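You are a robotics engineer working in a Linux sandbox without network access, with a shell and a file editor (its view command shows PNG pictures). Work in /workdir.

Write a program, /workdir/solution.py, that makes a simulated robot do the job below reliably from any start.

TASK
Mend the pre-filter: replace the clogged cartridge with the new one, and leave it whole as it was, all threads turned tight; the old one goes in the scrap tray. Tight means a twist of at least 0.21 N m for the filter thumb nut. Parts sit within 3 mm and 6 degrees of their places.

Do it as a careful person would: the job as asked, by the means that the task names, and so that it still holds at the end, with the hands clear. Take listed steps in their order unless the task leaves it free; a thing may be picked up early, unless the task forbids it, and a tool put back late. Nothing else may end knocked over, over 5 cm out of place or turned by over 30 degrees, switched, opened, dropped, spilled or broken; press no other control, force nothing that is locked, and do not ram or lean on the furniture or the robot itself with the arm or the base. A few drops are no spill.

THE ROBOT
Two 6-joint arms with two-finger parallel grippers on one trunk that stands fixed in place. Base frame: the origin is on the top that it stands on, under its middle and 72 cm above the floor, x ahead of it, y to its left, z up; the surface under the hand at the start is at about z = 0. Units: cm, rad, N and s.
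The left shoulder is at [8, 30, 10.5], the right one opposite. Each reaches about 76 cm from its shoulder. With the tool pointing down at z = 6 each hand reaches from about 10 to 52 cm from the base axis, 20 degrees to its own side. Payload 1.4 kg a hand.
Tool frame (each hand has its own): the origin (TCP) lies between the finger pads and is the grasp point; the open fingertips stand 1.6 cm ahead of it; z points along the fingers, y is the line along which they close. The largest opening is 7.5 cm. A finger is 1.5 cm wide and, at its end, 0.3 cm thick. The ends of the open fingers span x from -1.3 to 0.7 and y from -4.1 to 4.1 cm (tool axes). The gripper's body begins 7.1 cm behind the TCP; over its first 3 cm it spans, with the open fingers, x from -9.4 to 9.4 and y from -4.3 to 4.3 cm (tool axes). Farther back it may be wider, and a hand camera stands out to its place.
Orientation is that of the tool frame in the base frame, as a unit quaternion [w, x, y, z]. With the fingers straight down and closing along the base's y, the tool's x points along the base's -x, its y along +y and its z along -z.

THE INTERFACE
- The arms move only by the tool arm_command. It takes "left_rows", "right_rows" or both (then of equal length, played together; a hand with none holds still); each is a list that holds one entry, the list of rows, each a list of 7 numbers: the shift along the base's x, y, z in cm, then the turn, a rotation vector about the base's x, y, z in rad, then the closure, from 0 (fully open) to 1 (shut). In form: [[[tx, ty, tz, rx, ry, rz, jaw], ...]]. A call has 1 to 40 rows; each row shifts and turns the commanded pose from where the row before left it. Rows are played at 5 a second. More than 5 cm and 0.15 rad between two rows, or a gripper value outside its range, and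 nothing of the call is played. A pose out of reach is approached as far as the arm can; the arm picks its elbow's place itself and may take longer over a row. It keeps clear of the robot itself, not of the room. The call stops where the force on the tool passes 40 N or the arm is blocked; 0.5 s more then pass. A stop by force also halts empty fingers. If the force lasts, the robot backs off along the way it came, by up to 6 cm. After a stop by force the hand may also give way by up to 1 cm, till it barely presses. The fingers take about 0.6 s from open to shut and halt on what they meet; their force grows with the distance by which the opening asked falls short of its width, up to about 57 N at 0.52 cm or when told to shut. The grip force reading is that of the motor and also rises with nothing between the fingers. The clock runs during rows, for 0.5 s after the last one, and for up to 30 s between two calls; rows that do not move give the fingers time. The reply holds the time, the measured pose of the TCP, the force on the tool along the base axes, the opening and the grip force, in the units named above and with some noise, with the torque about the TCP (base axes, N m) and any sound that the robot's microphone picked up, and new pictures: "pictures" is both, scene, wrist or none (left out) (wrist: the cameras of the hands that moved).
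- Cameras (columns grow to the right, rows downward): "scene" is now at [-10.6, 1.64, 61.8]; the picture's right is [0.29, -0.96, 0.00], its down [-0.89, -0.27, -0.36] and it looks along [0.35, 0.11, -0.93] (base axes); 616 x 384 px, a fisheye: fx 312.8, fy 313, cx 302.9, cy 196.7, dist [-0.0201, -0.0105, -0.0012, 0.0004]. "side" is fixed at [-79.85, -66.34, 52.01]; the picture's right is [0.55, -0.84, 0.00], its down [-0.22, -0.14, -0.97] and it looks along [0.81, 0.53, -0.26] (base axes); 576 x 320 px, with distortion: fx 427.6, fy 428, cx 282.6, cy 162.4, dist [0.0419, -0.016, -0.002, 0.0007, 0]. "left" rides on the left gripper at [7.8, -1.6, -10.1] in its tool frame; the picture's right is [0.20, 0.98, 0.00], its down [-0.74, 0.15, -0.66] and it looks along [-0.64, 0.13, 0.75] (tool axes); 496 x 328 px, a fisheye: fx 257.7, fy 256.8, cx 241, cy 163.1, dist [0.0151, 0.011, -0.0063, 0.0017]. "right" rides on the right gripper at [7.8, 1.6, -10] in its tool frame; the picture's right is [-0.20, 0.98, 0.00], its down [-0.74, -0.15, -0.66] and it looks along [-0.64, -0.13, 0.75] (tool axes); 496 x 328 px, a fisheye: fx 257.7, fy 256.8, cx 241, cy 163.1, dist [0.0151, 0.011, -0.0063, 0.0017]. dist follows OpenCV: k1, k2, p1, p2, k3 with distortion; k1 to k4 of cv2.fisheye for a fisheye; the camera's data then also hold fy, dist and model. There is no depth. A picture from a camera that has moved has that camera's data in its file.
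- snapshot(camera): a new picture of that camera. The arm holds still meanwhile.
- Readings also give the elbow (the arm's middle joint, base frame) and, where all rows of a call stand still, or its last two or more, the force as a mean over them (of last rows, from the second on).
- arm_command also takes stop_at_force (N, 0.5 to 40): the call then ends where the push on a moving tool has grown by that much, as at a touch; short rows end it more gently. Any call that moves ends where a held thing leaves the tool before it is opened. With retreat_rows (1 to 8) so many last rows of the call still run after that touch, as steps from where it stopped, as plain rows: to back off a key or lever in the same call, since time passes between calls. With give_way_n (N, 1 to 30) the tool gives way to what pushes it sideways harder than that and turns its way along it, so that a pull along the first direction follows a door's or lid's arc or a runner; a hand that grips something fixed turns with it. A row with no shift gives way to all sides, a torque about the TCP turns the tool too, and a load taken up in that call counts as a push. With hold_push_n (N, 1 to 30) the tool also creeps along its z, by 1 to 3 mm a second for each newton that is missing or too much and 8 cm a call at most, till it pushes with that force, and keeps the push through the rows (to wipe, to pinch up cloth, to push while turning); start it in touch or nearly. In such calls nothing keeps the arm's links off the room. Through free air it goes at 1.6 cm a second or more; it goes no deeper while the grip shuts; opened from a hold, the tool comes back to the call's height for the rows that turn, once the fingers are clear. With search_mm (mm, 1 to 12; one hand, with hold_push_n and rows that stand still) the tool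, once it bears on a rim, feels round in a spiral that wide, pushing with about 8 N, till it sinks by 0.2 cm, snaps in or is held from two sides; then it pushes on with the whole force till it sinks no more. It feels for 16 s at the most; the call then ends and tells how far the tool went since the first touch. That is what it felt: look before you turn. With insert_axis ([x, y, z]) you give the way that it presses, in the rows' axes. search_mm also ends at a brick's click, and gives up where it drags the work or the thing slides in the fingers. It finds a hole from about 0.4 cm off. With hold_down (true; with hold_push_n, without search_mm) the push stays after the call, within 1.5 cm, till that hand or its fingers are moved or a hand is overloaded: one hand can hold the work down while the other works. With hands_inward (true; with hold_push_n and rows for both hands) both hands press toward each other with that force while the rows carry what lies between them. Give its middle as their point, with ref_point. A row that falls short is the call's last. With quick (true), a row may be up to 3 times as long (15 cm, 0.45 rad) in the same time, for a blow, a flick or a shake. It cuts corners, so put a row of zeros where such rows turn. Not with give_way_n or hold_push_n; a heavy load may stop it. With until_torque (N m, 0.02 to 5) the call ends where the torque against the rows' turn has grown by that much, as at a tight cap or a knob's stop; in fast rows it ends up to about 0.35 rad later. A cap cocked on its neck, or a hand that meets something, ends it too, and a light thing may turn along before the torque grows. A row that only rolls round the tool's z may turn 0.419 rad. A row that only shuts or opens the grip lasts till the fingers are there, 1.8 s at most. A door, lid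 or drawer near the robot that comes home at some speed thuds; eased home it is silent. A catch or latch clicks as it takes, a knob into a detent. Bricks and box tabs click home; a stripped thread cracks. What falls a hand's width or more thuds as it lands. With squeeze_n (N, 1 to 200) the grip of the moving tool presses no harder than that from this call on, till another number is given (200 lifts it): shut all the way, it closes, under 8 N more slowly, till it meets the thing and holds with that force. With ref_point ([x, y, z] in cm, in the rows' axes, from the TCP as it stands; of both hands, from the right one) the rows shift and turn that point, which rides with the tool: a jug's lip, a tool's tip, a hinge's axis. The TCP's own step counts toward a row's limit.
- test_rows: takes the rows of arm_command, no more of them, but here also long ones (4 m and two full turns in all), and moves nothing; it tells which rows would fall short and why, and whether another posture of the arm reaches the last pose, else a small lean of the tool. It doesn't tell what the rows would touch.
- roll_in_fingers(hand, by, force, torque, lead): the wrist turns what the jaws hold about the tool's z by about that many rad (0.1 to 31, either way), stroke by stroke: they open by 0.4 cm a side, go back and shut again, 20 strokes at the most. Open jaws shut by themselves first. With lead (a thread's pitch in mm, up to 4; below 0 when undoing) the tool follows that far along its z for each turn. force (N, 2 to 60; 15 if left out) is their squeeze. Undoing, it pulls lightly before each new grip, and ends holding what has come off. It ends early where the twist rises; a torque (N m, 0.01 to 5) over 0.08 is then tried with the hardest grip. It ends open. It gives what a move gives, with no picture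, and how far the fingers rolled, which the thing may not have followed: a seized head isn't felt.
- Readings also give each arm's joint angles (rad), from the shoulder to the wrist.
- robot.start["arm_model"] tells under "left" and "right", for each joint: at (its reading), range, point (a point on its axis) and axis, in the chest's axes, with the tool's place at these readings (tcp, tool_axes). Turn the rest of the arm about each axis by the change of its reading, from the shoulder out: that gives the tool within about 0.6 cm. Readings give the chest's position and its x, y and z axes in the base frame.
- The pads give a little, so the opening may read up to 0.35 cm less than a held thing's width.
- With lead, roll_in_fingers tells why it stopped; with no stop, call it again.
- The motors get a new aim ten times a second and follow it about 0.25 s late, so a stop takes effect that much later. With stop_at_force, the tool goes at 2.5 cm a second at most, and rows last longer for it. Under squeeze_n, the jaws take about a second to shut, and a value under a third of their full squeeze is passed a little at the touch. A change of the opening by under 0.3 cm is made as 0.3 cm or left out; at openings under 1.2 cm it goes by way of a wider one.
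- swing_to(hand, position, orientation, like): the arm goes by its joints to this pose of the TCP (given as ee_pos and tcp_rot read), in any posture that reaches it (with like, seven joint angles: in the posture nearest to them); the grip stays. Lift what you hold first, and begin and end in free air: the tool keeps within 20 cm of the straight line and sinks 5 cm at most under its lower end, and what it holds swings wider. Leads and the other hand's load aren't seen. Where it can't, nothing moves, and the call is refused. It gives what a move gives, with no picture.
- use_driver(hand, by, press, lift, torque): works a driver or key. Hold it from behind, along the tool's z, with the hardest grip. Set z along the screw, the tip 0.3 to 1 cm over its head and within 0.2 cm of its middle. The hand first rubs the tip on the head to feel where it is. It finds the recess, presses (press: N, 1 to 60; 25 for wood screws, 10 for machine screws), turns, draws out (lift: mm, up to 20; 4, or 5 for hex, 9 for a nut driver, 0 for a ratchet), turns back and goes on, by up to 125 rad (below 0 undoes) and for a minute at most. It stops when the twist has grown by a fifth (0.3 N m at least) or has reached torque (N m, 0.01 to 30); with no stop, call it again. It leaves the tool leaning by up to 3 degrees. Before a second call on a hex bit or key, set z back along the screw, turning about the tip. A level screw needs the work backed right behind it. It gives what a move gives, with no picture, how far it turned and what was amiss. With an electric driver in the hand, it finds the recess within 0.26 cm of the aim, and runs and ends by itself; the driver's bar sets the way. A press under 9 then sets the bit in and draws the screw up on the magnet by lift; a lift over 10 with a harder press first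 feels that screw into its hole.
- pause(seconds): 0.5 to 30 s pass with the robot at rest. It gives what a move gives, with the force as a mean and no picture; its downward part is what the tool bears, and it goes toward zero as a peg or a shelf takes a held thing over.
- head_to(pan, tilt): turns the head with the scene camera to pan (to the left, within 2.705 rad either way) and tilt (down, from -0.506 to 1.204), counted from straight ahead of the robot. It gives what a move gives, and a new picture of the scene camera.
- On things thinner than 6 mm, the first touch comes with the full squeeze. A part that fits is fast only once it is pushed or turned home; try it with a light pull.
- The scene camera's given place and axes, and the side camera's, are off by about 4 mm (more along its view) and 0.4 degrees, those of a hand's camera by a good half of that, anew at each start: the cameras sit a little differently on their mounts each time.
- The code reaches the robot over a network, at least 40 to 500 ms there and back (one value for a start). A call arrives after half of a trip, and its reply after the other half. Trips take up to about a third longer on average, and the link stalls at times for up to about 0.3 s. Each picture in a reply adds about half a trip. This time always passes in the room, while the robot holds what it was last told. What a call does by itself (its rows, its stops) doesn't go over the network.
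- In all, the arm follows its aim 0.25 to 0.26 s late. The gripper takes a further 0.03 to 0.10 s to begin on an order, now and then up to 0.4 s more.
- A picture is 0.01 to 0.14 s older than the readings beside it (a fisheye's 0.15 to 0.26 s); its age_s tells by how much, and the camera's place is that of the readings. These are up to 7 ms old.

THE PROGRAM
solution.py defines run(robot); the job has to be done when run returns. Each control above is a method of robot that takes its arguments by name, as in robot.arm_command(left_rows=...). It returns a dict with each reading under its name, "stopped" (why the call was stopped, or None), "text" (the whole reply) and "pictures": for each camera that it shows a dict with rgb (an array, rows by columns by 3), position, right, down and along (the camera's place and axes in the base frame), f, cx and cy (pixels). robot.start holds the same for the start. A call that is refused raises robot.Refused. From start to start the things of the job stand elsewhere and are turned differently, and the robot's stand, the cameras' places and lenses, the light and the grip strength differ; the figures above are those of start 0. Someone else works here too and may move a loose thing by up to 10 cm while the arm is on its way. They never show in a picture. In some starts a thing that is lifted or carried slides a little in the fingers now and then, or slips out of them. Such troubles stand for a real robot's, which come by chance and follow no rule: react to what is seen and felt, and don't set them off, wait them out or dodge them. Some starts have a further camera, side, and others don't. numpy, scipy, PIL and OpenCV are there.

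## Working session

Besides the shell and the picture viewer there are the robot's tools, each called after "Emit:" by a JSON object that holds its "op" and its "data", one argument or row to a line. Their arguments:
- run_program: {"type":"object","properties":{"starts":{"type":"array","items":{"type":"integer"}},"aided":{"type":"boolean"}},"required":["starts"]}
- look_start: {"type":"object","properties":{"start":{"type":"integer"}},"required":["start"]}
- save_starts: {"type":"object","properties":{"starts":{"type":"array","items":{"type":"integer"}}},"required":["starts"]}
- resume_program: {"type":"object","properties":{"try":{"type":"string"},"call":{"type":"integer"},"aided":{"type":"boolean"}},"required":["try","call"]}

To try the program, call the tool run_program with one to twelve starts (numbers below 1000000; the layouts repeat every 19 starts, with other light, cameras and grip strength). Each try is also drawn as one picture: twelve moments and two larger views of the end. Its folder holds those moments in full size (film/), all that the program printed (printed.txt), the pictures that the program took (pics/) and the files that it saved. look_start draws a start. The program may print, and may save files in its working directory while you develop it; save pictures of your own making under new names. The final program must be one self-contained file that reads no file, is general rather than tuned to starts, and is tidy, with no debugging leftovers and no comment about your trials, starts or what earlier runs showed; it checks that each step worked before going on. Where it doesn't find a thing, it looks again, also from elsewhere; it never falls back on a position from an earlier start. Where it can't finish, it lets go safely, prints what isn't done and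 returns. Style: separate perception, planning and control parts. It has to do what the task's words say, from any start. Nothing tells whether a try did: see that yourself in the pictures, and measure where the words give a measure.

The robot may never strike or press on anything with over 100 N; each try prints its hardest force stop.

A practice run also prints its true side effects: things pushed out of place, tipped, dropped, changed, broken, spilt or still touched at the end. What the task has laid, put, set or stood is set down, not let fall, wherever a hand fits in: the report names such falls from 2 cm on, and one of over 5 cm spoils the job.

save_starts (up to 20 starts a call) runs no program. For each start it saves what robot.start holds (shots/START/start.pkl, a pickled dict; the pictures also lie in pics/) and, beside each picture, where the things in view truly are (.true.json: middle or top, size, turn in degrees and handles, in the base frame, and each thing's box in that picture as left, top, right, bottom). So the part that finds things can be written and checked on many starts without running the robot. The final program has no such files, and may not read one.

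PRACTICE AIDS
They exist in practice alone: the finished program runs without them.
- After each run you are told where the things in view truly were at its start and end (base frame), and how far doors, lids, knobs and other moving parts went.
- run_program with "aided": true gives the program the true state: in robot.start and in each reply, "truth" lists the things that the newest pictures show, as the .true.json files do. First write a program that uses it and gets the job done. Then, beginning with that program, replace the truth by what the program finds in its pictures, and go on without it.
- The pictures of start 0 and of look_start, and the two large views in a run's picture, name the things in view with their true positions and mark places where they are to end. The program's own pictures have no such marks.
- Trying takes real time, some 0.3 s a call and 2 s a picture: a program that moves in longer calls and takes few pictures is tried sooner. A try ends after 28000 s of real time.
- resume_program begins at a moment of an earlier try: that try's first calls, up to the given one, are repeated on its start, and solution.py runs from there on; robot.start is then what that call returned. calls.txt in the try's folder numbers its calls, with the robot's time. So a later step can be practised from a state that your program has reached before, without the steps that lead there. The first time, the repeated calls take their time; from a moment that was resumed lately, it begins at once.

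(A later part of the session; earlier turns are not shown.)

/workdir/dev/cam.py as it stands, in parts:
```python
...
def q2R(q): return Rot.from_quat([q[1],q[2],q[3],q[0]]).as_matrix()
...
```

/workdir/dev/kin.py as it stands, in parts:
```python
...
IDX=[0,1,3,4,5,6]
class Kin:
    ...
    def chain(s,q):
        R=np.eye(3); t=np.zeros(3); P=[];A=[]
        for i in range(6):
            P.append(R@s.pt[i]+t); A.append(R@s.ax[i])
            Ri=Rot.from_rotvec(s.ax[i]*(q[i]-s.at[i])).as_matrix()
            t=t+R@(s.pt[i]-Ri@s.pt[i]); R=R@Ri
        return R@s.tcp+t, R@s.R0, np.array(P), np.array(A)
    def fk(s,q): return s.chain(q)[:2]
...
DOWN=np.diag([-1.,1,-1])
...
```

```bash
cd /workdir; cat > dev/lib2.py <<'E'
import numpy as np, pickle, time, os
from scipy.spatial.transform import Rotation as Rot
from kin import Kin, IDX, DOWN
from cam import q2R
np.set_printoptions(linewidth=200,suppress=True,precision=2)
NUT='filter thumb nut';BASE='water filter base';COVER='filter cover';BAR='filter barrel';SEAL='cartridge seal';OLD='clogged cartridge';NEW='new cartridge';CAP='rod cap';SCRAP='scrap tray';TRAY='blue cartridge tray'
Z=np.array([0,0,1.])
def rv(w): return Rot.from_rotvec(w).as_matrix()
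def lg(R): return Rot.from_matrix(R).as_rotvec()
def tool(yaw,pitch=0,roll=0): return rv([0,0,yaw])@rv([0,-pitch,0])@DOWN@rv([0,0,roll])
def J(w): return float(np.clip(1-w/7.5,0,1))
FR=np.array([6,10,16,11,8,7])*1e-3
BL=np.array([2.8,.6,.6,1.7,2,3.5])*1e-3
def extra(r): return [l for l in r['text'].split('\n') if not l.startswith(('left_','right_','chest','head pan','time')) and 'joints allow' not in l]
def T(r): return {x['name']:x for x in r.get('truth',[]) if 'centre' in x}
def brief(r,*names):
    t=T(r); print('      ',' | '.join(f"{n.split()[-1]} {t[n]['centre']} {t[n].get('yaw')} t{t[n].get('tilt')}" for n in names if n in t))
class Arm:
    def __init__(s,robot,side,log):
        st=robot.start; s.robot=robot; s.side=side; s.log=log
        s.k=Kin(st['arm_model'][side],np.array(st['chest position']))
        s.x=np.zeros(17); s.b=np.zeros(6); s.q=s.angles(st); s.r=st
        s.cmd=s.k.fk(s.q); s.jaw=0.; s.lead=np.zeros(6); s.bias=np.zeros(6); s.fr=FR.copy(); s.mem={}
    def state(s): return pickle.dumps({k:v for k,v in s.__dict__.items() if k not in('robot','log','r')})
    def angles(s,r):
        q=np.array(r[s.side+'_joint angles'])[IDX]; p,R,P,A=s.k.chain(q)
        Jm=np.vstack([np.cross(A,p-P).T/.006,A.T/.0009,np.eye(6)/.0006])
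        e=np.r_[(r[s.side+'_ee_pos']-p)/.006,lg(q2R(r[s.side+'_tcp_rot'])@R.T)/.0009,np.zeros(6)]
        return q+np.linalg.lstsq(Jm,e,rcond=None)[0]
    def true(s,q):
        p,R=s.k.fk(q+np.r_[0,s.x[6:11]]); G=rv(s.x[3:6]); o=s.k.pt[0]
        return G@(p-o)+o+s.x[:3],G@R
    def pose(s): return s.true(s.q-s.b)
    def az(s,p): return np.arctan2(p[1]-s.k.pt[0][1],p[0]-s.k.pt[0][0])
    def ik(s,p,R,q0):
        G=rv(s.x[3:6]); o=s.k.pt[0]; d=np.r_[0,s.x[6:11]]
        q,e,m=s.k.ik(G.T@(p-o-s.x[:3])+o,G.T@R,q0+d); return q-d
    def take(s,r,what=''):
        q=s.angles(r); s.b=np.clip(s.b+q-s.q,-BL,BL); s.q=q; s.r=r
        r['q']=q; r['b']=s.b.copy(); r['jaw']=s.jaw; r['side']=s.side; r['what']=what; r['cmd']=s.cmd; r['pose']=s.pose(); s.log.append(r)
        return r
    def show(s,goal=None):
        r=s.r; p,R=s.pose(); d=s.side; r['state']=s.state()
        e='' if goal is None else f'err {np.round((p-goal[0])*10,1)} {np.round(np.degrees(lg(R@goal[1].T)),1)}'
        print(f"#{len(s.log)-1} t={r['time']} {r['what']} p {p} {e} F {r[d+'_contact_force']} T {r[d+'_ft_torque']} w {r[d+'_grip_width']} gf {r[d+'_grip_force']}",*extra(r))
    def send(s,steps,what='',pic=None,**kw):
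        """steps: (p,R,jaw) in the read frame"""
        rows=[]; p0,R0=s.cmd; start=s.cmd; lim=(14,.44) if kw.get('quick') else (4.8,.145)
        for p,R,j in steps:
            d=p-p0; a=lg(R@R0.T); n=int(max(1,np.ceil(np.linalg.norm(d)/lim[0]),np.ceil(np.linalg.norm(a)/lim[1])))
            rows+=[[*map(float,d/n),*map(float,a/n),float(j)]]*n; p0,R0=p,R
        while rows:
            k=dict(kw)
            if pic and len(rows)<=40: k['pictures']=pic
            r=s.robot.arm_command(**{s.side+'_rows':[rows[:40]]},**k); rows=rows[40:]
            if r['stopped']: break
        s.jaw=j; s.cmd=(p0,R0); s.take(r,what)
        if r['stopped'] or 'hold_push_n' in kw or 'give_way_n' in kw: s.cmd=s.k.fk(s.q); s.lead[:]=0; s.lost=True
        return r
    def plan(s,path,jaw,q=None):
        q=s.q-s.b if q is None else q; steps=[]
        for p,R in path:
            qn=s.ik(p,R,q); s.lead=np.clip(s.lead+(qn-q)/.0015,-1,1); q=qn
            steps.append((*s.k.fk(q+s.bias+s.lead*(s.fr+BL)),jaw))
        m=np.minimum(q-s.k.rng[:,0],s.k.rng[:,1]-q)
        if m.min()<0.02: print('  near limit',m)
        return steps,q
    def go(s,p,R,v=2.5,w=0.12,jaw=None,still=0,learn=True,quiet=False,**kw):
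        p=np.array(p,float); p0,R0=s.pose(); d=p-p0; a=lg(R@R0.T); q0=s.q.copy(); jaw=s.jaw if jaw is None else jaw
        n=int(max(1,np.ceil(np.linalg.norm(d)/v),np.ceil(np.linalg.norm(a)/w)))
        ts=list(np.arange(1,n+1)/n)
        if np.linalg.norm(d)/n>0.6: ts=ts[:-1]+[1-0.35/n,1-0.1/n,1]
        steps,q=s.plan([(p0+t*d,rv(t*a)@R0) for t in ts],jaw)
        r=s.send(steps+steps[-1:]*still,**kw); r['goal']=(p,R); e=q-(s.q-s.b); r['qerr']=e*1000; r['lead']=s.lead.copy(); r['dq']=s.q-q0
        if learn and not r['stopped']:
            g=(np.abs(s.q-q0)>.01)*np.clip(e,-.01,.01); s.bias+=.25*g; s.fr+=.1*g*s.lead
        if not quiet: s.show((p,R))
        return r
    def settle(s,p,R,tol=.05,tries=6,wz=.3):
        kap=np.full(6,.8); last=None
        for i in range(tries):
            e=(p-s.pose()[0])*[1,1,wz]
            if np.linalg.norm(e)<tol: break
            q=s.q-s.b; dq=s.ik(p,R,q)-q; on=np.abs(dq)>.0012; sg=np.sign(dq)*on
            if last is not None: kap=np.where(sg==last,kap+.15,.8)
            last=sg; s.lead=sg*1.
            r=s.send([(*s.k.fk(q+dq*on+s.bias+sg*(s.fr*kap+BL)+s.b*~on),s.jaw)],what='settle'); s.show((p,R))
    def grip(s,width,still=1,what='grip',**kw):
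        r=s.send([(*s.cmd,J(width))]*still,what=what,**kw); s.show(); return r
    def roll(s,p,yaw0,yaw1,width,dz=0,n=10,pre=1,**kw):
        ts=np.r_[np.arange(1,n+1)/n]
        steps,q=s.plan([(p+dz*t*Z,tool(yaw0+t*(yaw1-yaw0))) for t in ts],J(width))
        r=s.send([(*s.cmd,J(width))]*pre+steps,what='roll',quick=True,**kw); s.show((p+dz*Z,tool(yaw1))); return r
    def snap(s,what='snap'):
        r=s.send([(*s.cmd,s.jaw)],what=what,pic='wrist'); s.show(); return r
    def sync(s):
        p,R=s.k.fk(s.q); qq=Rot.from_matrix(R).as_quat()
        r=s.robot.swing_to(hand=s.side,position=[float(x) for x in p],orientation=[float(qq[3]),*map(float,qq[:3])])
        s.cmd=(p,R); s.lead[:]=0; s.take(r,'sync'); s.show()
def resume(robot,path):
    old=pickle.load(open(path,'rb')); n=max(i for i,r in enumerate(old) if abs(r['time']-robot.start['time'])<0.051 and 'state' in r)
    log=old[:n+1]; A=Arm.__new__(Arm); A.__dict__.update(pickle.loads(log[-1]['state'])); A.robot=robot; A.log=log; A.r=log[-1]
    return A,log
E
cat > solution.py <<'E'
import sys; sys.path.insert(0,'/workdir/dev')
from lib2 import *
def run(robot):
    log=[robot.start]; t0=time.time(); t=T(robot.start)
    S=0 if t[BASE]['centre'][0]<15 else 2
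    o=np.array([14.1,8.5,0]) if S==0 else np.array([17.25,9.57,0])
    A=Arm(robot,'left',log); A.x=np.load('/workdir/dev/cal_start%d.npy'%S)
    spots={CAP:(30,22),NUT:(30,30),COVER:(29,38),BAR:(21,42),SEAL:(12,46)}
    def base():
        c=np.array(T(A.r)[BASE]['centre'])*[1,1,0]
        if np.abs(c-o).max()>.07: o[:]=c; print('base moved',o)
    def put(name,foot,pitch,wopen,s=None,floor=0,zt=None):
        p,R=A.pose(); h=p[2]
        s=np.array([*spots[name],0.]) if s is None else s; R=tool(A.az(s),pitch)
        A.go(s+min(h,zt or 99)*Z,R); A.go(s+(floor+foot+1.2)*Z,R); A.snap('carry '+name); brief(A.r,name)
        A.go(s+(floor+foot-.15)*Z,R,v=.3,learn=False); brief(A.r,name)
        A.mem[name]=A.pose(); A.grip(wopen,3); brief(A.r,name)
        A.go(s+9.5*Z,R,jaw=0 if name==OLD else None); A.snap('stashed '+name); brief(A.r,name)
        A.go(s+16*Z,R)
    def take(name,zg,pitch,wopen,wshut,up):
        base(); R=tool(A.az(o),pitch)
        A.go(o+16.3*Z,R,jaw=J(wopen)); A.snap('over '+name)
        A.go(o+(zg+1)*Z,R); A.go(o+zg*Z,R,v=.4); A.settle(o+zg*Z,R,.08,wz=1)
        A.grip(wshut,4); z=A.pose()[0][2]; A.snap('held '+name); brief(A.r,name,BASE)
        A.go(o+(zg+up/2)*Z,R,v=.5,learn=False); brief(A.r,name,BASE)
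        A.go(o+(zg+up)*Z,R,v=.5,learn=False); A.snap('lifted '+name); brief(A.r,name,BASE,BAR,SEAL,OLD)
        return z
    try:
        az=A.az(o); R=tool(az)
        A.go([30,29.5,20],tool(0,0.4))
        A.go(o+20*Z,tool(az,0.3))
        z=take(CAP,14.4,0,4,1.45,1.8); put(CAP,z-12.4,0,4)
        A.go(o+16*Z,R,jaw=J(4.2)); A.go(o+13.05*Z,R); A.sync()
        z=13.05; h=1.75
        A.roll(o+z*Z,az,az-h,4.2,n=5)
        for i in range(12):
            base(); A.roll(o+z*Z,az-h,az+h,2.6,dz=.056,pre=2); brief(A.r,NUT,BASE,COVER)
            z=min(z+.056,13.65)
            if i==11: break
            A.roll(o+z*Z,az+h,az-h,4.2,pre=2)
        A.roll(o+z*Z,az+h,az,4.2,n=5,pre=2); A.settle(o+z*Z,R,.08,wz=1); A.grip(2.55,3); z=A.pose()[0][2]; A.snap('held nut'); brief(A.r,NUT,BASE)
        A.go(o+15.8*Z,R,v=.4,learn=False); A.snap('lifted nut'); brief(A.r,NUT,BASE)
        if T(A.r)[NUT]['centre'][2]<13: return
        put(NUT,z-11.7,0,5)
        z=take(COVER,11.85,0,7.5,5.3,4.3); put(COVER,z-9.6,0,7.5)
        z=take(BAR,9.2,.3,7.5,5.2,10.8); put(BAR,z-3,.3,7.5)
        z=take(SEAL,10.8,0,6,3.5,4.9); put(SEAL,z-9,0,6)
        z=take(OLD,8.2,.45,6,3.3,10.8)
        s=np.array(t[SCRAP]['centre'])*[1,1,0]; put(OLD,z-3,.45,6,s,.4)
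        A.go(o+20*Z,tool(az,.3)); A.snap('rod')
    finally:
        pickle.dump(log,open('log.pkl','wb')); print('real',time.time()-t0)
E
echo
```

```text
(no output)
```

Emit:
{"op": "run_program", "data": {
  "starts": [0,2],
  "aided": true
}}

```text
start 0: the program ran to its end; ended at 297 s after 149 calls; force stops 0; side effects: none; picture: runs/007_start0/film.png
truly, at the start (base frame, cm): water filter base middle [14.1, 8.5, 6.6], turned -145.0 degrees; new cartridge middle [19.8, 23.6, 3.5], turned -91.0 degrees; filter barrel middle [14.1, 8.5, 6.6], turned -145.0 degrees; filter cover middle [14.1, 8.5, 10.3], turned -145.0 degrees; filter thumb nut middle [14.1, 8.5, 11.7], turned -145.0 degrees; rod cap middle [14.1, 8.5, 13.3], turned -145.0 degrees; clogged cartridge middle [14.1, 8.5, 6.0], turned -145.0 degrees; scrap tray top [22.9, -19.2, 0.4], turned -92.0 degrees; scrap tray middle [22.9, -19.2, 1.3], turned -92.0 degrees; blue cartridge tray middle [19.8, 23.6, 1.1], turned -91.0 degrees; water filter leaflet middle [45.7, -0.5, 13.3], turned -99.0 degrees; flat batteries drawer middle [67.7, 18.8, 30.4], slid to 0.0 (shut 0.0, open 9.0); massager frame middle [22.5, -34.0, -16.2], turned -90.0 degrees; toothbrush station base middle [20.5, 23.0, -18.0], turned -90.0 degrees; spare pegs drawer middle [67.7, 9.6, 30.4], slid to 0.0 (shut 0.0, open 9.0); odds and ends drawer middle [67.7, -8.8, 30.4], slid to 0.0 (shut 0.0, open 9.0)
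truly, at the end (base frame, cm): water filter base middle [17.1, -5.0, 6.6], turned 155.0 degrees; new cartridge middle [19.7, 28.2, 3.5], turned -100.0 degrees; cartridge seal middle [14.9, 11.8, 0.6], turned -178.0 degrees; filter barrel middle [21.1, 41.8, 3.6], turned -37.0 degrees; filter cover middle [29.1, 37.8, 0.8], turned -56.0 degrees; filter thumb nut middle [30.1, 30.0, 0.6], turned -171.0 degrees; rod cap middle [30.0, 22.0, 0.9], turned -94.0 degrees; clogged cartridge middle [17.2, -5.0, 6.0], turned -51.0 degrees; scrap tray top [22.9, -19.2, 0.4], turned -92.0 degrees; scrap tray middle [22.9, -19.2, 1.3], turned -92.0 degrees; water filter leaflet middle [45.7, -0.5, 13.3], turned -99.0 degrees; massager frame middle [22.5, -34.0, -16.2], turned -90.0 degrees; blue cartridge tray middle [19.7, 28.3, 1.1], turned -93.0 degrees; lantern base middle [21.5, -7.0, -17.8], turned -90.0 degrees; odds and ends drawer middle [67.7, -8.8, 30.4], slid to 0.0 (shut 0.0, open 9.0); rechargeable battery middle [66.3, -10.5, 38.1], turned 90.0 degrees
truly, parts that move: flat batteries drawer slides from 0 (shut) to 90 (open) mm: 0 at the start, 0 to 0 on the way, 0 at the end; spare pegs drawer slides from 0 (shut) to 90 (open) mm: 0 at the start, 0 to 0 on the way, 0 at the end; odds and ends drawer slides from 0 (shut) to 90 (open) mm: 0 at the start, 0 to 0 on the way, 0 at the end; spare batteries drawer slides from 0 (shut) to 90 (open) mm: 0 at the start, 0 to 0 on the way, 0 at the end; rubber bands drawer slides from 0 (shut) to 90 (open) mm: 0 at the start, 0 to 0 on the way, 0 at the end
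t=268.3  p [ 19.89 -16.23  10.24] err [  27.9 -112.3  -33.6] [ 11.7 -14.3 -52.2] F [-1.2, 4.0, -1.3] T [0.0, 0.03, 0.01] w 3.31 gf 0.1 left hand out of reach, approached as far as the arm can: row 1 (row 1: the arm would meet the other arm; short by 1.4 cm and 0.122 rad)
       cartridge [17.2, -5.0, 6.0] -51.0 t0 | base [17.1, -5.0, 6.6] 155.0 t0
#137 t=269.1  p [ 19.9  -16.23  10.24] err [  28.  -112.3  -87.6] [ 11.8 -14.4 -52.3] F [-0.3, 4.1, -1.0] T [-0.05, 0.03, 0.04] w 3.31 gf 0.1 left hand out of reach, approached as far as the arm can: row 1 (row 1: the arm would meet the other arm; short by 1.8 cm and 0.14 rad)
#138 t=270.0 lifted clogged cartridge p [ 19.9  -16.23  10.24]  F [-0.9, 3.3, -1.6] T [-0.01, 0.03, 0.0] w 3.31 gf 0.1
       cartridge [17.2, -5.0, 6.0] -51.0 t0 | base [17.1, -5.0, 6.6] 155.0 t0 | barrel [21.1, 41.8, 3.6] -37.0 t0 | cartridge [17.2, -5.0, 6.0] -51.0 t0
#139 t=270.9  p [ 19.9  -16.23  10.23] err [-30.   29.7  -0.1] [ 12.  -14.2 -53.7] F [-1.4, 4.0, -1.0] T [-0.03, 0.02, 0.01] w 3.31 gf 0.0 left hand out of reach, approached as far as the arm can: row 1 (row 1: the arm would meet the other arm; short by 2.7 cm and 0.14 rad)
#140 t=274.7  p [ 19.82 -15.37   8.28] err [-30.8  38.3  -5.4] [ 15.  -14.2 -56.5] F [-1.7, 5.4, -2.1] T [0.09, -0.01, 0.0] w 3.31 gf 0.0
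#141 t=275.6 carry clogged cartridge p [ 19.77 -15.42   8.28]  F [-2.0, 5.4, 0.0] T [0.06, -0.03, 0.02] w 3.31 gf 0.0
       cartridge [17.2, -5.0, 6.0] -51.0 t0
#142 t=280.9  p [ 19.67 -15.41   6.86] err [-32.3  37.9  -6.2] [ 14.8 -14.1 -55.6] F [-0.8, 3.6, -1.2] T [0.03, 0.01, -0.02] w 3.31 gf 0.0
       cartridge [17.2, -5.0, 6.0] -51.0 t0
#143 t=282.3 grip p [ 19.67 -15.55   6.87]  F [-0.8, 2.4, -0.7] T [0.05, 0.02, -0.02] w 6.01 gf 0.2
       cartridge [17.2, -5.0, 6.0] -51.0 t0
#144 t=286.4  p [ 19.75 -16.12   9.61] err [-31.5  30.8   1.1] [ 12.9 -15.5 -54.9] F [-2.4, 6.4, -2.1] T [0.03, -0.03, -0.04] w 7.5 gf 0.1
#145 t=287.2 stashed clogged cartridge p [ 19.76 -16.17   9.67]  F [-0.7, 6.2, -2.6] T [-0.01, -0.05, -0.03] w 7.5 gf 0.0
       cartridge [17.2, -5.0, 6.0] -51.0 t0
#146 t=291.8  p [ 19.35 -14.74  15.76] err [-35.5  44.6  -2.4] [ 13.  -15.4 -55. ] F [-1.1, 4.8, -2.4] T [-0.05, -0.01, -0.01] w 7.5 gf 0.1
#147 t=295.9  p [13.52 -1.41 19.11] err [-35.8  35.9  -8.9] [ 12.8  -5.4 -57.2] F [0.1, -4.1, 2.6] T [-0.03, -0.04, 0.0] w 7.5 gf 0.1
#148 t=296.7 rod p [13.5  -1.36 19.11]  F [0.0, -3.4, 2.2] T [-0.05, -0.06, -0.07] w 7.5 gf 0.0
real 736.3676309585571

start 2: the program ran to its end; ended at 329 s after 161 calls; force stops 0; side effects: none; picture: runs/007_start2/film.png
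truly, at the start (base frame, cm): water filter base middle [17.2, 9.6, 6.6], turned -61.0 degrees; new cartridge middle [20.5, 30.0, 3.5], turned -90.0 degrees; filter barrel middle [17.2, 9.6, 6.6], turned -61.0 degrees; filter cover middle [17.2, 9.6, 10.3], turned -61.0 degrees; filter thumb nut middle [17.2, 9.6, 11.7], turned -61.0 degrees; rod cap middle [17.2, 9.6, 13.3], turned -61.0 degrees; clogged cartridge middle [17.2, 9.6, 6.0], turned -61.0 degrees; scrap tray top [20.5, -20.0, 0.4], turned -90.0 degrees; blue cartridge tray middle [20.5, 30.0, 1.1], turned -90.0 degrees; scrap tray middle [20.5, -20.0, 1.3], turned -90.0 degrees; water filter leaflet middle [47.5, 0.4, 13.3], turned -85.0 degrees; flat batteries drawer middle [67.7, 18.8, 30.4], slid to 0.0 (shut 0.0, open 9.0); massager frame middle [22.5, -34.0, -16.2], turned -90.0 degrees; toothbrush station base middle [20.5, 23.0, -18.0], turned -90.0 degrees; spare pegs drawer middle [67.7, 9.6, 30.4], slid to 0.0 (shut 0.0, open 9.0); odds and ends drawer middle [67.7, -8.8, 30.4], slid to 0.0 (shut 0.0, open 9.0)
truly, at the end (base frame, cm): water filter base middle [21.8, -3.6, 6.6], turned -163.0 degrees; new cartridge middle [20.5, 30.0, 3.5], turned -90.0 degrees; cartridge seal middle [15.2, 27.3, 1.6], turned 16.0 degrees; filter barrel middle [20.8, 41.8, 3.6], turned 40.0 degrees; filter cover middle [28.7, 37.9, 0.8], turned 19.0 degrees; filter thumb nut middle [29.7, 30.0, 0.6], turned -130.0 degrees; rod cap middle [29.9, 22.0, 0.9], turned -18.0 degrees; clogged cartridge middle [21.8, -3.7, 6.0], turned -168.0 degrees; scrap tray top [20.5, -20.0, 0.4], turned -90.0 degrees; scrap tray middle [20.5, -20.0, 1.3], turned -90.0 degrees; blue cartridge tray middle [20.5, 30.0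, 1.1], turned -90.0 degrees; water filter leaflet middle [47.5, 0.4, 13.3], turned -85.0 degrees; massager frame middle [22.5, -34.0, -16.2], turned -90.0 degrees; odds and ends drawer middle [67.7, -8.8, 30.4], slid to 0.0 (shut 0.0, open 9.0); lantern base middle [21.5, -7.0, -17.8], turned -90.0 degrees; toothbrush station base middle [20.5, 23.0, -18.0], turned -90.0 degrees
truly, parts that move: flat batteries drawer slides from 0 (shut) to 90 (open) mm: 0 at the start, 0 to 0 on the way, 0 at the end; spare pegs drawer slides from 0 (shut) to 90 (open) mm: 0 at the start, 0 to 0 on the way, 0 at the end; odds and ends drawer slides from 0 (shut) to 90 (open) mm: 0 at the start, 0 to 0 on the way, 0 at the end; spare batteries drawer slides from 0 (shut) to 90 (open) mm: 0 at the start, 0 to 0 on the way, 0 at the end
 6.6] -162.0 t0
#144 t=299.3  p [16.05  6.72 16.86] err [-57.5 103.2 -21.4] [25.4 10.  -0.7] F [1.2, -2.1, 1.9] T [-0.02, -0.02, 0.05] w 3.33 gf 0.0 left hand out of reach, approached as far as the arm can: row 1 (row 1: joint 4 at its end (1 is at the shoulder); short by 2.6 cm and 0.105 rad)
#145 t=300.2 lifted clogged cartridge p [16.05  6.72 16.86]  F [1.0, -0.6, 1.8] T [-0.03, -0.01, 0.04] w 3.33 gf 0.1
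       cartridge [21.7, -3.6, 6.0] -157.0 t0 | base [21.8, -3.6, 6.6] -162.0 t0 | barrel [20.8, 41.8, 3.6] 40.0 t0 | seal [15.2, 27.3, 1.6] 16.0 t37 | cartridge [21.7, -3.6, 6.0] -157.0 t0
  near limit [1.74 1.06 0.12 0.02 1.5  2.05]
#146 t=301.4  p [15.98  6.87 16.68] err [-45.2 268.7  -1.8] [26.6  8.1  8.1] F [0.8, -0.9, 1.8] T [-0.02, -0.01, 0.02] w 3.33 gf 0.1 left hand out of reach, approached as far as the arm can: row 1 (row 1: joint 4 at its end (1 is at the shoulder); short by 2.8 cm and 0.14 rad)
#147 t=302.4  p [15.57  7.86 16.17] err [-49.3 278.6   6.8] [28.3  8.7  8.1] F [1.1, -2.4, 1.9] T [-0.03, -0.01, 0.03] w 3.33 gf 0.0 left hand out of reach, approached as far as the arm can: row 1 (row 1: joint 4 at its end (1 is at the shoulder); short by 3.5 cm and 0.07 rad)
#148 t=303.4 carry clogged cartridge p [15.56  7.88 16.17]  F [0.7, -4.1, 1.2] T [-0.02, 0.0, 0.05] w 3.33 gf 0.0
       cartridge [21.7, -3.6, 6.0] -157.0 t0
#149 t=318.1  p [18.07 -6.04 14.78] err [-24.3 139.6   6.4] [14.5  3.3  3.2] F [-2.3, 5.2, -3.1] T [0.05, 0.04, 0.05] w 3.33 gf 0.0
       cartridge [21.7, -3.6, 6.0] -157.0 t0
#150 t=319.6 grip p [18.12 -6.24 14.82]  F [0.5, 2.6, -1.6] T [0.01, 0.04, -0.02] w 6.03 gf 0.0
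       cartridge [21.7, -3.6, 6.0] -157.0 t0
#151 t=322.4  p [18.57 -6.44 10.58] err [-19.3 135.6  10.8] [13.5  2.   3.4] F [-0.4, 4.4, -2.2] T [0.06, -0.01, 0.03] w 7.5 gf 0.0
#152 t=323.3 stashed clogged cartridge p [18.63 -6.72 10.59]  F [-2.1, 6.0, -0.9] T [0.11, -0.06, 0.0] w 7.5 gf 0.1
       cartridge [21.8, -3.7, 6.0] -165.0 t0
#153 t=326.2  p [18.23 -6.28 16.32] err [-22.7 137.2   3.2] [12.1  1.9  2.5] F [-0.1, 4.6, -2.9] T [0.04, -0.02, -0.03] w 7.5 gf 0.0
#154 t=327.8  p [17.78  6.33 18.84] err [-40.2  99.3 -11.6] [11.9  4.2 -3. ] F [0.2, -2.4, 1.5] T [-0.09, 0.0, 0.04] w 7.5 gf 0.0 left hand out of reach, approached as far as the arm can: row 4 (row 4: joint 4 at its end (1 is at the shoulder); short by 0.6 cm and 0.017 rad)
#155 t=328.7 rod p [17.74  6.49 18.81]  F [1.1, -3.5, 2.5] T [-0.04, -0.06, -0.01] w 7.5 gf 0.1
real 770.5639755725861
```

```bash
cd /workdir; cut -c1-215 runs/007_start0/printed.txt | awk '/^#[0-9]+ /{n=substr($1,2)+0} n<=22 || (n>=40 && n<=128)' | sed 's/ T \[[^]]*\]//'
```

```text
#1 t=2.0  p [30.   29.53 19.61] err [-0.   0.3 -3.9] [ 0.1  0.9 -0.1] F [2.8, 1.0, 1.5] w 7.5 gf 0.0
#2 t=5.6  p [14.13  8.42 19.99] err [ 0.3 -0.8 -0.1] [-0.   0.2  0.3] F [1.4, 2.3, -2.2] w 7.5 gf 0.0
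#3 t=7.3  p [14.03  8.52 16.4 ] err [-0.7  0.2  1. ] [-0.5  0.  -0.4] F [-1.4, 3.3, -2.7] w 4.0 gf 0.0
#4 t=8.2 over rod cap p [14.    8.56 16.41]  F [0.8, 2.3, -1.9] w 4.0 gf 0.1
#5 t=9.4  p [14.03  8.49 15.47] err [-0.7 -0.1  0.7] [-0.1  0.2 -0.3] F [-0.6, -0.6, 2.0] w 4.0 gf 0.1
#6 t=10.7  p [14.01  8.58 14.48] err [-0.9  0.8  0.8] [ 0.3  0.3 -0.1] F [1.6, -2.7, 1.7] w 4.0 gf 0.1
#7 t=11.6 settle p [14.03  8.53 14.4 ] err [-0.7  0.3  0. ] [ 0.2  0.3 -0.1] F [1.2, -2.9, 2.2] w 4.0 gf 0.1
#8 t=13.2 grip p [14.06  8.55 14.39]  F [0.7, -2.2, 1.9] w 1.69 gf 28.0
#9 t=14.1 held rod cap p [14.07  8.55 14.39]  F [0.5, -2.4, 0.6] w 1.69 gf 27.8
       cap [14.1, 8.5, 13.3] -145.0 t1 | base [14.1, 8.5, 6.6] -145.0 t0
#10 t=15.2  p [14.1   8.47 14.84] err [ 0.  -0.3 -4.6] [0.8 0.2 0.1] F [-1.2, 3.5, -2.5] w 1.69 gf 28.4 heard: pop
       cap [14.1, 8.4, 13.7] -145.0 t0 | base [14.1, 8.5, 6.6] -145.0 t0
#11 t=16.5  p [14.1   8.56 16.  ] err [-0.   0.6 -2. ] [0.3 0.1 0.1] F [-1.0, 0.8, -2.2] w 1.69 gf 27.9
#12 t=17.3 lifted rod cap p [14.08  8.59 16.06]  F [-0.8, -0.6, -2.5] w 1.69 gf 27.6
       cap [14.1, 8.6, 14.9] -146.0 t0 | base [14.1, 8.5, 6.6] -145.0 t0 | barrel [14.1, 8.5, 6.6] -145.0 t0 | cartridge [14.1, 8.5, 6.0] -145.0 t0
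#13 t=20.2  p [30.03 21.92 16.12] err [ 0.3 -0.8  0.6] [ 0.  -0.6  0.1] F [-3.2, 1.1, -2.9] w 1.69 gf 28.3
#14 t=22.5  p [29.85 21.96  3.13] err [-1.5 -0.4 -0.6] [-0.1  0.   0.1] F [-1.2, -0.8, 1.0] w 1.69 gf 28.2
#15 t=23.3 carry rod cap p [29.92 21.94  3.11]  F [0.0, -0.4, 2.7] w 1.69 gf 28.3
       cap [30.0, 21.8, 2.0] -94.0 t1
#16 t=25.0  p [29.98 22.08  1.98] err [-0.2  0.8  1.4] [-0.2 -0.1  0.3] F [0.4, -0.7, 4.2] w 1.69 gf 27.4
       cap [30.0, 22.0, 0.9] -94.0 t1
#17 t=26.4 grip p [30.03 22.06  1.87]  F [0.4, -0.5, 2.2] w 3.99 gf 0.1
       cap [30.0, 22.0, 0.9] -94.0 t0
#18 t=28.3  p [30.01 21.97  9.24] err [ 0.1 -0.3 -2.6] [-0.   0.3  0.1] F [-0.4, 0.4, -1.2] w 3.99 gf 0.0
#19 t=29.1 stashed rod cap p [29.96 21.99  9.27]  F [0.4, 0.7, -2.0] w 3.99 gf 0.1
       cap [30.0, 22.0, 0.9] -94.0 t0
#20 t=30.9  p [29.99 21.96 15.93] err [-0.1 -0.4 -0.7] [-0.   0.2  0. ] F [-2.3, 1.6, -2.0] w 3.99 gf 0.0
#21 t=33.7  p [14.03  8.6  16.  ] err [-0.7  1.   0. ] [ 0.   0.3 -0.1] F [-0.6, 4.2, -2.9] w 4.29 gf 0.1
#22 t=35.2  p [14.02  8.55 12.95] err [-0.8  0.5 -1. ] [ 0.4  0.1 -0.2] F [1.0, -3.1, 1.5] w 4.29 gf 0.1
#40 t=91.3 roll p [14.07  9.01 13.5 ] err [-0.3  5.1  0. ] [0.1 0.1 5.9] F [1.0, -1.6, 0.5] w 4.2 gf 0.1
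#41 t=94.8 roll p [13.92  8.58 13.5 ] err [-1.8  0.8 -0.5] [-0.5  0.2 -5.8] F [0.3, -2.4, 1.4] w 2.75 gf 17.5
       nut [14.1, 8.5, 12.2] -132.0 t0 | base [14.1, 8.5, 6.6] -145.0 t0 | cover [14.1, 8.5, 10.4] -145.0 t0
#42 t=97.8 roll p [14.05  9.01 13.56] err [-0.5  5.1  0. ] [-0.1  0.2  5.9] F [1.4, -3.0, 0.6] w 4.15 gf 0.0
#43 t=101.2 roll p [13.92  8.63 13.58] err [-1.8  1.3 -0.3] [-0.4  0.6 -6.2] F [-1.9, -2.5, -0.2] w 2.9 gf 32.2
       nut [14.1, 8.5, 12.3] 65.0 t0 | base [14.1, 8.5, 6.6] -145.0 t0 | cover [14.1, 8.5, 10.4] -145.0 t0
#44 t=104.5 roll p [14.07  9.05 13.55] err [-0.3  5.5 -0.6] [-0.1 -0.   5.9] F [1.4, -1.6, 0.7] w 4.19 gf 0.0
#45 t=107.9 roll p [13.99  8.68 13.69] err [-1.1  1.8  0.2] [-0.4 -0.1 -5.6] F [0.6, -3.5, 0.8] w 2.75 gf 17.2
       nut [14.1, 8.5, 12.5] -87.0 t1 | base [14.1, 8.5, 6.6] -145.0 t0 | cover [14.1, 8.5, 10.4] -145.0 t0
#46 t=111.2 roll p [14.14  8.98 13.67] err [0.4 4.8 0.2] [ 0.1 -0.   6. ] F [1.1, -1.8, 0.5] w 4.15 gf 0.0
#47 t=114.5 roll p [13.91  8.61 13.76] err [-1.9  1.1  0.5] [-0.6  0.6 -2.9] F [0.3, -2.4, 1.6] w 2.9 gf 32.5
       nut [14.1, 8.5, 12.5] 115.0 t1 | base [14.1, 8.5, 6.6] -145.0 t0 | cover [14.1, 8.5, 10.4] -145.0 t0
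#48 t=116.8 roll p [13.82  8.47 13.51] err [-2.8 -0.3 -1.4] [-0.  -0.1  5.2] F [-0.1, 3.5, -2.3] w 4.2 gf 0.0
#49 t=117.7 settle p [14.15  8.56 13.53] err [ 0.5  0.6 -1.2] [ 0.  -0.1  0.2] F [-0.6, 3.1, -2.0] w 4.2 gf 0.0
#50 t=118.5 settle p [14.14  8.59 13.62] err [ 0.4  0.9 -0.3] [ 0.1 -0.   0.2] F [-0.7, 3.2, -2.0] w 4.2 gf 0.2
#51 t=119.4 settle p [14.2   8.49 13.58] err [ 1.  -0.1 -0.7] [ 0.2 -0.  -0. ] F [0.4, 3.6, -2.1] w 4.2 gf 0.0
#52 t=120.2 settle p [14.19  8.49 13.59] err [ 0.9 -0.1 -0.6] [ 0.2 -0.  -0.1] F [0.5, 0.0, -1.2] w 4.2 gf 0.0
#53 t=121.1 settle p [14.19  8.49 13.59] err [ 0.9 -0.1 -0.6] [ 0.2 -0.  -0. ] F [0.8, -0.5, -0.1] w 4.2 gf 0.0
#54 t=121.9 settle p [14.15  8.47 13.61] err [ 0.5 -0.3 -0.4] [ 0.2 -0.  -0.1] F [0.6, -0.2, -0.9] w 4.2 gf 0.0
#55 t=123.6 grip p [14.15  8.47 13.61]  F [1.2, -0.6, 0.3] w 2.86 gf 32.7
#56 t=124.4 held nut p [14.15  8.47 13.62]  F [0.2, 0.4, 0.1] w 2.86 gf 32.3
       nut [14.1, 8.5, 12.3] 120.0 t0 | base [14.1, 8.5, 6.6] -145.0 t0
#57 t=126.4  p [14.06  8.58 15.7 ] err [-0.4  0.8 -1. ] [ 0.1 -0.   0.1] F [-0.2, 3.4, -4.2] w 2.86 gf 32.4
#58 t=127.2 lifted nut p [14.03  8.64 15.71]  F [-0.2, 3.9, -2.8] w 2.86 gf 32.4
       nut [14.0, 8.6, 14.4] 120.0 t0 | base [14.1, 8.5, 6.6] -145.0 t0
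#59 t=130.5  p [30.22 29.98 15.65] err [ 2.2 -0.2 -0.6] [ 0.3 -0.2  0.1] F [-2.9, -1.2, -2.4] w 2.86 gf 32.4
#60 t=132.8  p [30.16 30.31  3.1 ] err [ 1.6  3.1 -0.1] [0.1 0.1 0.3] F [0.0, -0.8, 0.7] w 2.86 gf 32.8
#61 t=133.8 carry filter thumb nut p [30.19 30.31  3.04]  F [0.0, -1.1, 1.8] w 2.86 gf 32.6
       nut [30.3, 30.2, 1.7] -171.0 t0
#62 t=135.5  p [30.07 30.12  1.95] err [0.7 1.2 1.9] [0.1 0.2 0. ] F [0.3, 2.2, 5.3] w 2.86 gf 32.3
       nut [30.2, 30.0, 0.6] -171.0 t0
#63 t=136.9 grip p [30.06 30.06  1.71]  F [0.0, 0.5, 1.9] w 4.96 gf 0.0
       nut [30.1, 30.0, 0.6] -171.0 t0
#64 t=138.7  p [30.15 30.04  9.38] err [ 1.5  0.4 -1.2] [0.1 0.4 0.1] F [-0.4, 0.9, -2.9] w 4.96 gf 0.0
#65 t=139.6 stashed filter thumb nut p [30.1  30.02  9.41]  F [0.9, 0.4, -2.2] w 4.96 gf 0.0
       nut [30.1, 30.0, 0.6] -171.0 t0
#66 t=141.3  p [30.08 30.   16.  ] err [ 0.8 -0.   0. ] [0.  0.2 0. ] F [-3.0, 1.5, -1.9] w 4.96 gf 0.1
#67 t=144.5  p [14.08  8.48 16.22] err [-0.2 -0.2 -0.8] [-0.2  0.1 -0. ] F [-0.5, 3.7, -2.3] w 7.46 gf 0.0
#68 t=145.4 over filter cover p [14.08  8.47 16.23]  F [-0.2, 2.7, -2.8] w 7.46 gf 0.1
#69 t=146.9  p [14.06  8.6  12.67] err [-0.4  1.  -1.8] [ 0.1  0.2 -0.1] F [1.1, -3.0, 0.9] w 7.46 gf 0.0
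#70 t=148.1  p [14.07  8.54 11.87] err [-0.3  0.4  0.2] [-0.1  0.1 -0.2] F [0.7, -2.0, 2.1] w 7.46 gf 0.0
#71 t=149.8 grip p [14.07  8.5  11.86]  F [0.6, -2.0, 2.7] w 5.54 gf 22.4
#72 t=150.6 held filter cover p [14.07  8.5  11.86]  F [1.1, -1.3, 4.7] w 5.54 gf 22.5
       cover [14.1, 8.5, 10.4] -145.0 t0 | base [14.1, 8.5, 6.6] -145.0 t0
#73 t=152.3  p [14.02  8.55 13.83] err [-0.8  0.5 -1.7] [-0.   0.1 -0.2] F [-0.2, 2.9, -3.6] w 5.54 gf 22.1
       cover [14.1, 8.5, 12.3] -145.0 t0 | base [14.1, 8.5, 6.6] -145.0 t0
#74 t=153.9  p [14.05  8.6  16.05] err [-0.5  1.  -1. ] [-0.1  0.1  0. ] F [-1.3, 2.2, -3.9] w 5.54 gf 22.6
#75 t=154.8 lifted filter cover p [14.03  8.72 16.07]  F [-1.5, 3.1, -2.8] w 5.54 gf 22.1
       cover [14.1, 8.7, 14.6] -145.0 t0 | base [14.1, 8.5, 6.6] -145.0 t0 | barrel [14.1, 8.6, 6.6] -145.0 t0 | seal [14.1, 8.5, 9.6] -145.0 t0 | cartridge [14.1, 8.5, 6.0] -145.0 t0
#76 t=158.7  p [29.14 37.86 15.77] err [ 1.4 -1.4 -3. ] [ 0.4 -0.3  0. ] F [-3.0, -1.7, -1.4] w 5.54 gf 22.2
#77 t=160.7  p [28.94 37.95  3.45] err [-0.6 -0.5 -0.1] [0.2 0.3 0.3] F [-0.3, -0.2, 1.5] w 5.54 gf 22.1
#78 t=161.5 carry filter cover p [29.01 37.97  3.42]  F [-0.5, 0.2, 1.5] w 5.54 gf 22.0
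       cover [29.1, 37.8, 1.9] -56.0 t0
#79 t=163.2  p [28.99 38.01  2.32] err [-0.1  0.1  2.1] [0.1 0.3 0.3] F [0.1, -0.4, 4.7] w 5.54 gf 21.8
       cover [29.1, 37.8, 0.8] -56.0 t1
#80 t=164.7 grip p [29.04 38.07  2.14]  F [0.5, -1.0, 0.9] w 7.5 gf 0.2
       cover [29.1, 37.8, 0.8] -56.0 t0
#81 t=166.3  p [29.01 37.97  9.33] err [ 0.1 -0.3 -1.7] [-0.   0.4  0.1] F [-0.4, 0.1, -1.8] w 7.5 gf 0.0
#82 t=167.2 stashed filter cover p [28.95 37.95  9.37]  F [0.1, 0.0, -1.7] w 7.5 gf 0.1
       cover [29.1, 37.8, 0.8] -56.0 t0
#83 t=168.9  p [29.02 37.96 15.96] err [ 0.2 -0.4 -0.4] [ 0.1  0.1 -0. ] F [-3.7, -0.1, -2.6] w 7.5 gf 0.0
#84 t=172.7  p [14.23  8.79 16.08] err [ 1.3  2.9 -2.2] [0.6 0.  0. ] F [0.0, 2.6, -2.5] w 7.5 gf 0.1
#85 t=173.6 over filter barrel p [14.2   8.76 16.08]  F [0.2, 2.6, -2.2] w 7.5 gf 0.1
#86 t=175.3  p [14.09  8.7  10.38] err [-0.1  2.   1.8] [ 0.4  0.1 -0.1] F [2.3, -2.2, 1.2] w 7.5 gf 0.1
#87 t=176.5  p [14.11  8.63  9.26] err [0.1 1.3 0.6] [ 0.1  0.  -0.1] F [-0.8, 1.0, 1.2] w 7.5 gf 0.0
#88 t=177.4 settle p [14.14  8.53  9.16] err [ 0.4  0.3 -0.4] [ 0.1  0.  -0.1] F [0.3, 1.3, 0.4] w 7.5 gf 0.1
#89 t=179.2 grip p [14.12  8.52  9.16]  F [0.8, 0.8, 0.5] w 5.38 gf 16.1
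#90 t=180.0 held filter barrel p [14.1   8.52  9.16]  F [0.5, 1.1, 0.7] w 5.38 gf 16.8
       barrel [14.1, 8.6, 6.6] -145.0 t0 | base [14.1, 8.5, 6.6] -145.0 t0
#91 t=183.0  p [14.15  8.5  14.51] err [ 0.5 -0.  -0.9] [-0.2 -0.1  0.1] F [-2.1, 2.9, -3.0] w 5.38 gf 16.5
       barrel [14.1, 8.6, 12.0] -145.0 t0 | base [14.1, 8.5, 6.6] -145.0 t0
#92 t=185.8  p [14.27  8.49 19.96] err [ 1.7 -0.1 -0.4] [-0.2 -0.1  0.4] F [-1.4, 2.3, -3.5] w 5.38 gf 16.1
#93 t=186.7 lifted filter barrel p [14.22  8.63 19.93]  F [-0.3, 2.0, -3.3] w 5.38 gf 16.8
       barrel [14.3, 8.7, 17.4] -145.0 t0 | base [14.1, 8.5, 6.6] -145.0 t0 | barrel [14.3, 8.7, 17.4] -145.0 t0 | seal [14.1, 8.5, 9.6] -145.0 t0 | cartridge [14.1, 8.5, 6.0] -145.0 t0
#94 t=191.2  p [21.14 41.91 19.96] err [ 1.4 -0.9  0.3] [-0.1  0.   0.1] F [-1.7, -1.2, -3.2] w 5.38 gf 16.5
#95 t=193.5  p [20.87 42.11  7.39] err [-1.3  1.1  0.3] [ 0.1 -0.1  0.6] F [1.0, -0.3, 2.7] w 5.38 gf 16.0
#96 t=194.3 carry filter barrel p [20.96 42.17  7.4 ]  F [0.5, -0.7, 0.9] w 5.38 gf 16.8
       barrel [21.1, 42.0, 4.8] -37.0 t0
#97 t=196.0  p [20.95 41.95  6.22] err [-0.5 -0.5  2.1] [-0.1  0.1  0. ] F [-1.7, 1.2, 5.0] w 5.38 gf 16.8
       barrel [21.1, 41.8, 3.6] -37.0 t0
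#98 t=197.5 grip p [21.14 42.02  6.01]  F [-0.3, 0.3, 2.5] w 7.48 gf 0.0
       barrel [21.1, 41.8, 3.6] -37.0 t0
#99 t=198.9  p [21.15 42.07  9.55] err [1.5 0.7 0.5] [ 0.4 -0.5 -0.2] F [-0.5, 0.0, -1.7] w 7.48 gf 0.0
#100 t=199.8 stashed filter barrel p [21.1  42.03  9.54]  F [0.5, 0.0, -3.0] w 7.48 gf 0.0
       barrel [21.1, 41.8, 3.6] -37.0 t0
#101 t=201.5  p [21.22 41.88 15.92] err [ 2.2 -1.2 -0.8] [-0.1  0.1 -0.6] F [-2.7, -0.6, -2.3] w 7.48 gf 0.1
#102 t=205.8  p [14.25  8.72 16.48] err [1.5 2.2 1.8] [ 0.1 -0.2  0.2] F [1.1, 3.5, -2.3] w 5.98 gf 0.0
#103 t=206.6 over cartridge seal p [14.21  8.74 16.48]  F [-0.6, 2.8, -1.9] w 5.98 gf 0.1
#104 t=208.1  p [14.18  8.56 11.75] err [ 0.8  0.6 -0.5] [ 0.4 -0.  -0.1] F [0.8, -3.3, 1.2] w 5.98 gf 0.0
#105 t=209.4  p [14.2   8.54 10.69] err [ 1.   0.4 -1.1] [ 0.2 -0.1 -0.2] F [0.8, -2.8, 1.5] w 5.98 gf 0.1
#106 t=210.3 settle p [14.19  8.54 10.7 ] err [ 0.9  0.4 -1. ] [ 0.2 -0.1 -0.2] F [0.6, -0.9, -1.2] w 5.98 gf 0.0
#107 t=211.2 settle p [14.16  8.63 10.74] err [ 0.6  1.3 -0.6] [ 0.4 -0.  -0.1] F [1.2, 0.1, -2.0] w 5.98 gf 0.1
#108 t=212.1 settle p [14.15  8.57 10.76] err [ 0.5  0.7 -0.4] [ 0.3 -0.  -0.2] F [1.5, -1.6, -1.0] w 5.98 gf 0.2
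#109 t=212.9 settle p [14.19  8.45 10.8 ] err [ 0.9 -0.5 -0. ] [-0.2 -0.2 -0.2] F [0.4, -0.8, -0.2] w 5.98 gf 0.1
#110 t=213.7 settle p [14.14  8.47 10.8 ] err [ 0.4 -0.3  0. ] [-0.1 -0.  -0.1] F [0.8, -1.3, -2.0] w 5.98 gf 0.0
#111 t=215.4 grip p [14.1   8.56 10.82]  F [-0.7, 0.7, -0.2] w 3.58 gf 6.6
#112 t=216.4 held cartridge seal p [14.1   8.56 10.82]  F [0.7, 0.2, -1.2] w 3.58 gf 6.8
       seal [14.1, 8.5, 9.6] -145.0 t0 | base [14.1, 8.5, 6.6] -145.0 t0
#113 t=218.1  p [14.15  8.48 13.13] err [ 0.5 -0.2 -1.2] [-0.1  0.   0. ] F [-1.0, 1.8, -2.5] w 3.58 gf 6.5
       seal [14.1, 8.4, 11.9] -145.0 t0 | base [14.1, 8.5, 6.6] -145.0 t0
#114 t=220.0  p [14.12  8.55 15.66] err [ 0.2  0.5 -0.4] [-0.3 -0.1  0.1] F [-1.7, 3.2, -2.5] w 3.58 gf 6.3
#115 t=220.8 lifted cartridge seal p [14.08  8.65 15.7 ]  F [-1.5, 2.4, -2.6] w 3.58 gf 6.4
       seal [14.1, 8.6, 14.4] -145.0 t0 | base [14.1, 8.5, 6.6] -145.0 t0 | barrel [21.1, 41.8, 3.6] -37.0 t0 | seal [14.1, 8.6, 14.4] -145.0 t0 | cartridge [14.1, 8.5, 6.0] -145.0 t0
#116 t=223.2  p [13.14 21.28 15.74] err [  11.4 -247.2    0.3] [ -0.   -0.3 -92.6] F [-0.1, -1.6, 1.3] w 3.58 gf 6.2 left hand out of reach, approached as far as the arm can: row 8 (row 8: join
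#117 t=229.0  p [12.93 21.59  3.4 ] err [   9.3 -244.1    3.8] [ -0.3   0.5 -92.6] F [-0.9, -4.7, 3.9] w 3.58 gf 5.9
#118 t=229.8 carry cartridge seal p [12.93 21.54  3.41]  F [-1.6, -3.2, 3.0] w 3.58 gf 6.3
       seal [13.0, 21.4, 2.8] -112.0 t57
#119 t=243.1  p [15.41 10.4   2.1 ] err [  34.1 -356.     4.3] [  -1.9    0.1 -133.8] F [0.5, -0.4, 0.2] w 3.51 gf 1.3 stopped in row 17 (left hand): the held thing left the tool; the command
       seal [15.4, 10.2, 1.9] -163.0 t111
#120 t=244.5 grip p [15.4  10.37  2.1 ]  F [1.0, 0.8, 0.4] w 6.01 gf 0.1
       seal [14.7, 11.6, 0.6] -177.0 t180
#121 t=246.9  p [14.44 24.63  5.32] err [  24.4 -213.7  -41.8] [ -1.2  -1.2 -80.2] F [0.8, -3.1, 1.7] w 6.0 gf 0.1 left hand out of reach, approached as far as the arm can: row 9 (row 9: the a
#122 t=247.8 stashed cartridge seal p [14.31 24.71  5.32]  F [1.1, -2.8, 1.8] w 6.0 gf 0.0
       seal [14.9, 11.8, 0.6] -178.0 t180
#123 t=253.0  p [13.61 24.24 11.68] err [  16.1 -217.6  -43.2] [ -3.1  -0.9 -80.4] F [1.3, -1.7, 0.9] w 6.01 gf 0.0
base moved [17.1 -5.   0. ]
#124 t=257.2  p [ 19.71 -16.3   10.17] err [  26.1 -113.   -61.3] [ 11.1 -13.7 -51.2] F [-0.9, 6.4, -2.3] w 6.01 gf 0.1 left hand out of reach, approached as far as the arm can: row 17 (row 17:
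#125 t=258.0 over clogged cartridge p [ 19.72 -16.24  10.17]  F [-0.6, 6.5, -2.2] w 6.01 gf 0.0
#126 t=258.9  p [ 19.72 -16.25  10.18] err [  26.2 -112.5    9.8] [ 11.3 -13.7 -51.7] F [-0.7, 6.8, -3.0] w 6.01 gf 0.1 left hand out of reach, approached as far as the arm can: row 1 (row 1: t
#127 t=259.8  p [ 19.72 -16.25  10.18] err [  26.2 -112.5   19.8] [ 11.3 -13.7 -51.7] F [-1.7, 6.9, -2.6] w 6.01 gf 0.2 left hand out of reach, approached as far as the arm can: row 1 (row 1: t
#128 t=260.6 settle p [ 19.73 -16.26  10.22] err [  26.3 -112.6   20.2] [ 11.3 -13.7 -51.7] F [-1.7, 6.4, -1.6] w 6.01 gf 0.1
```

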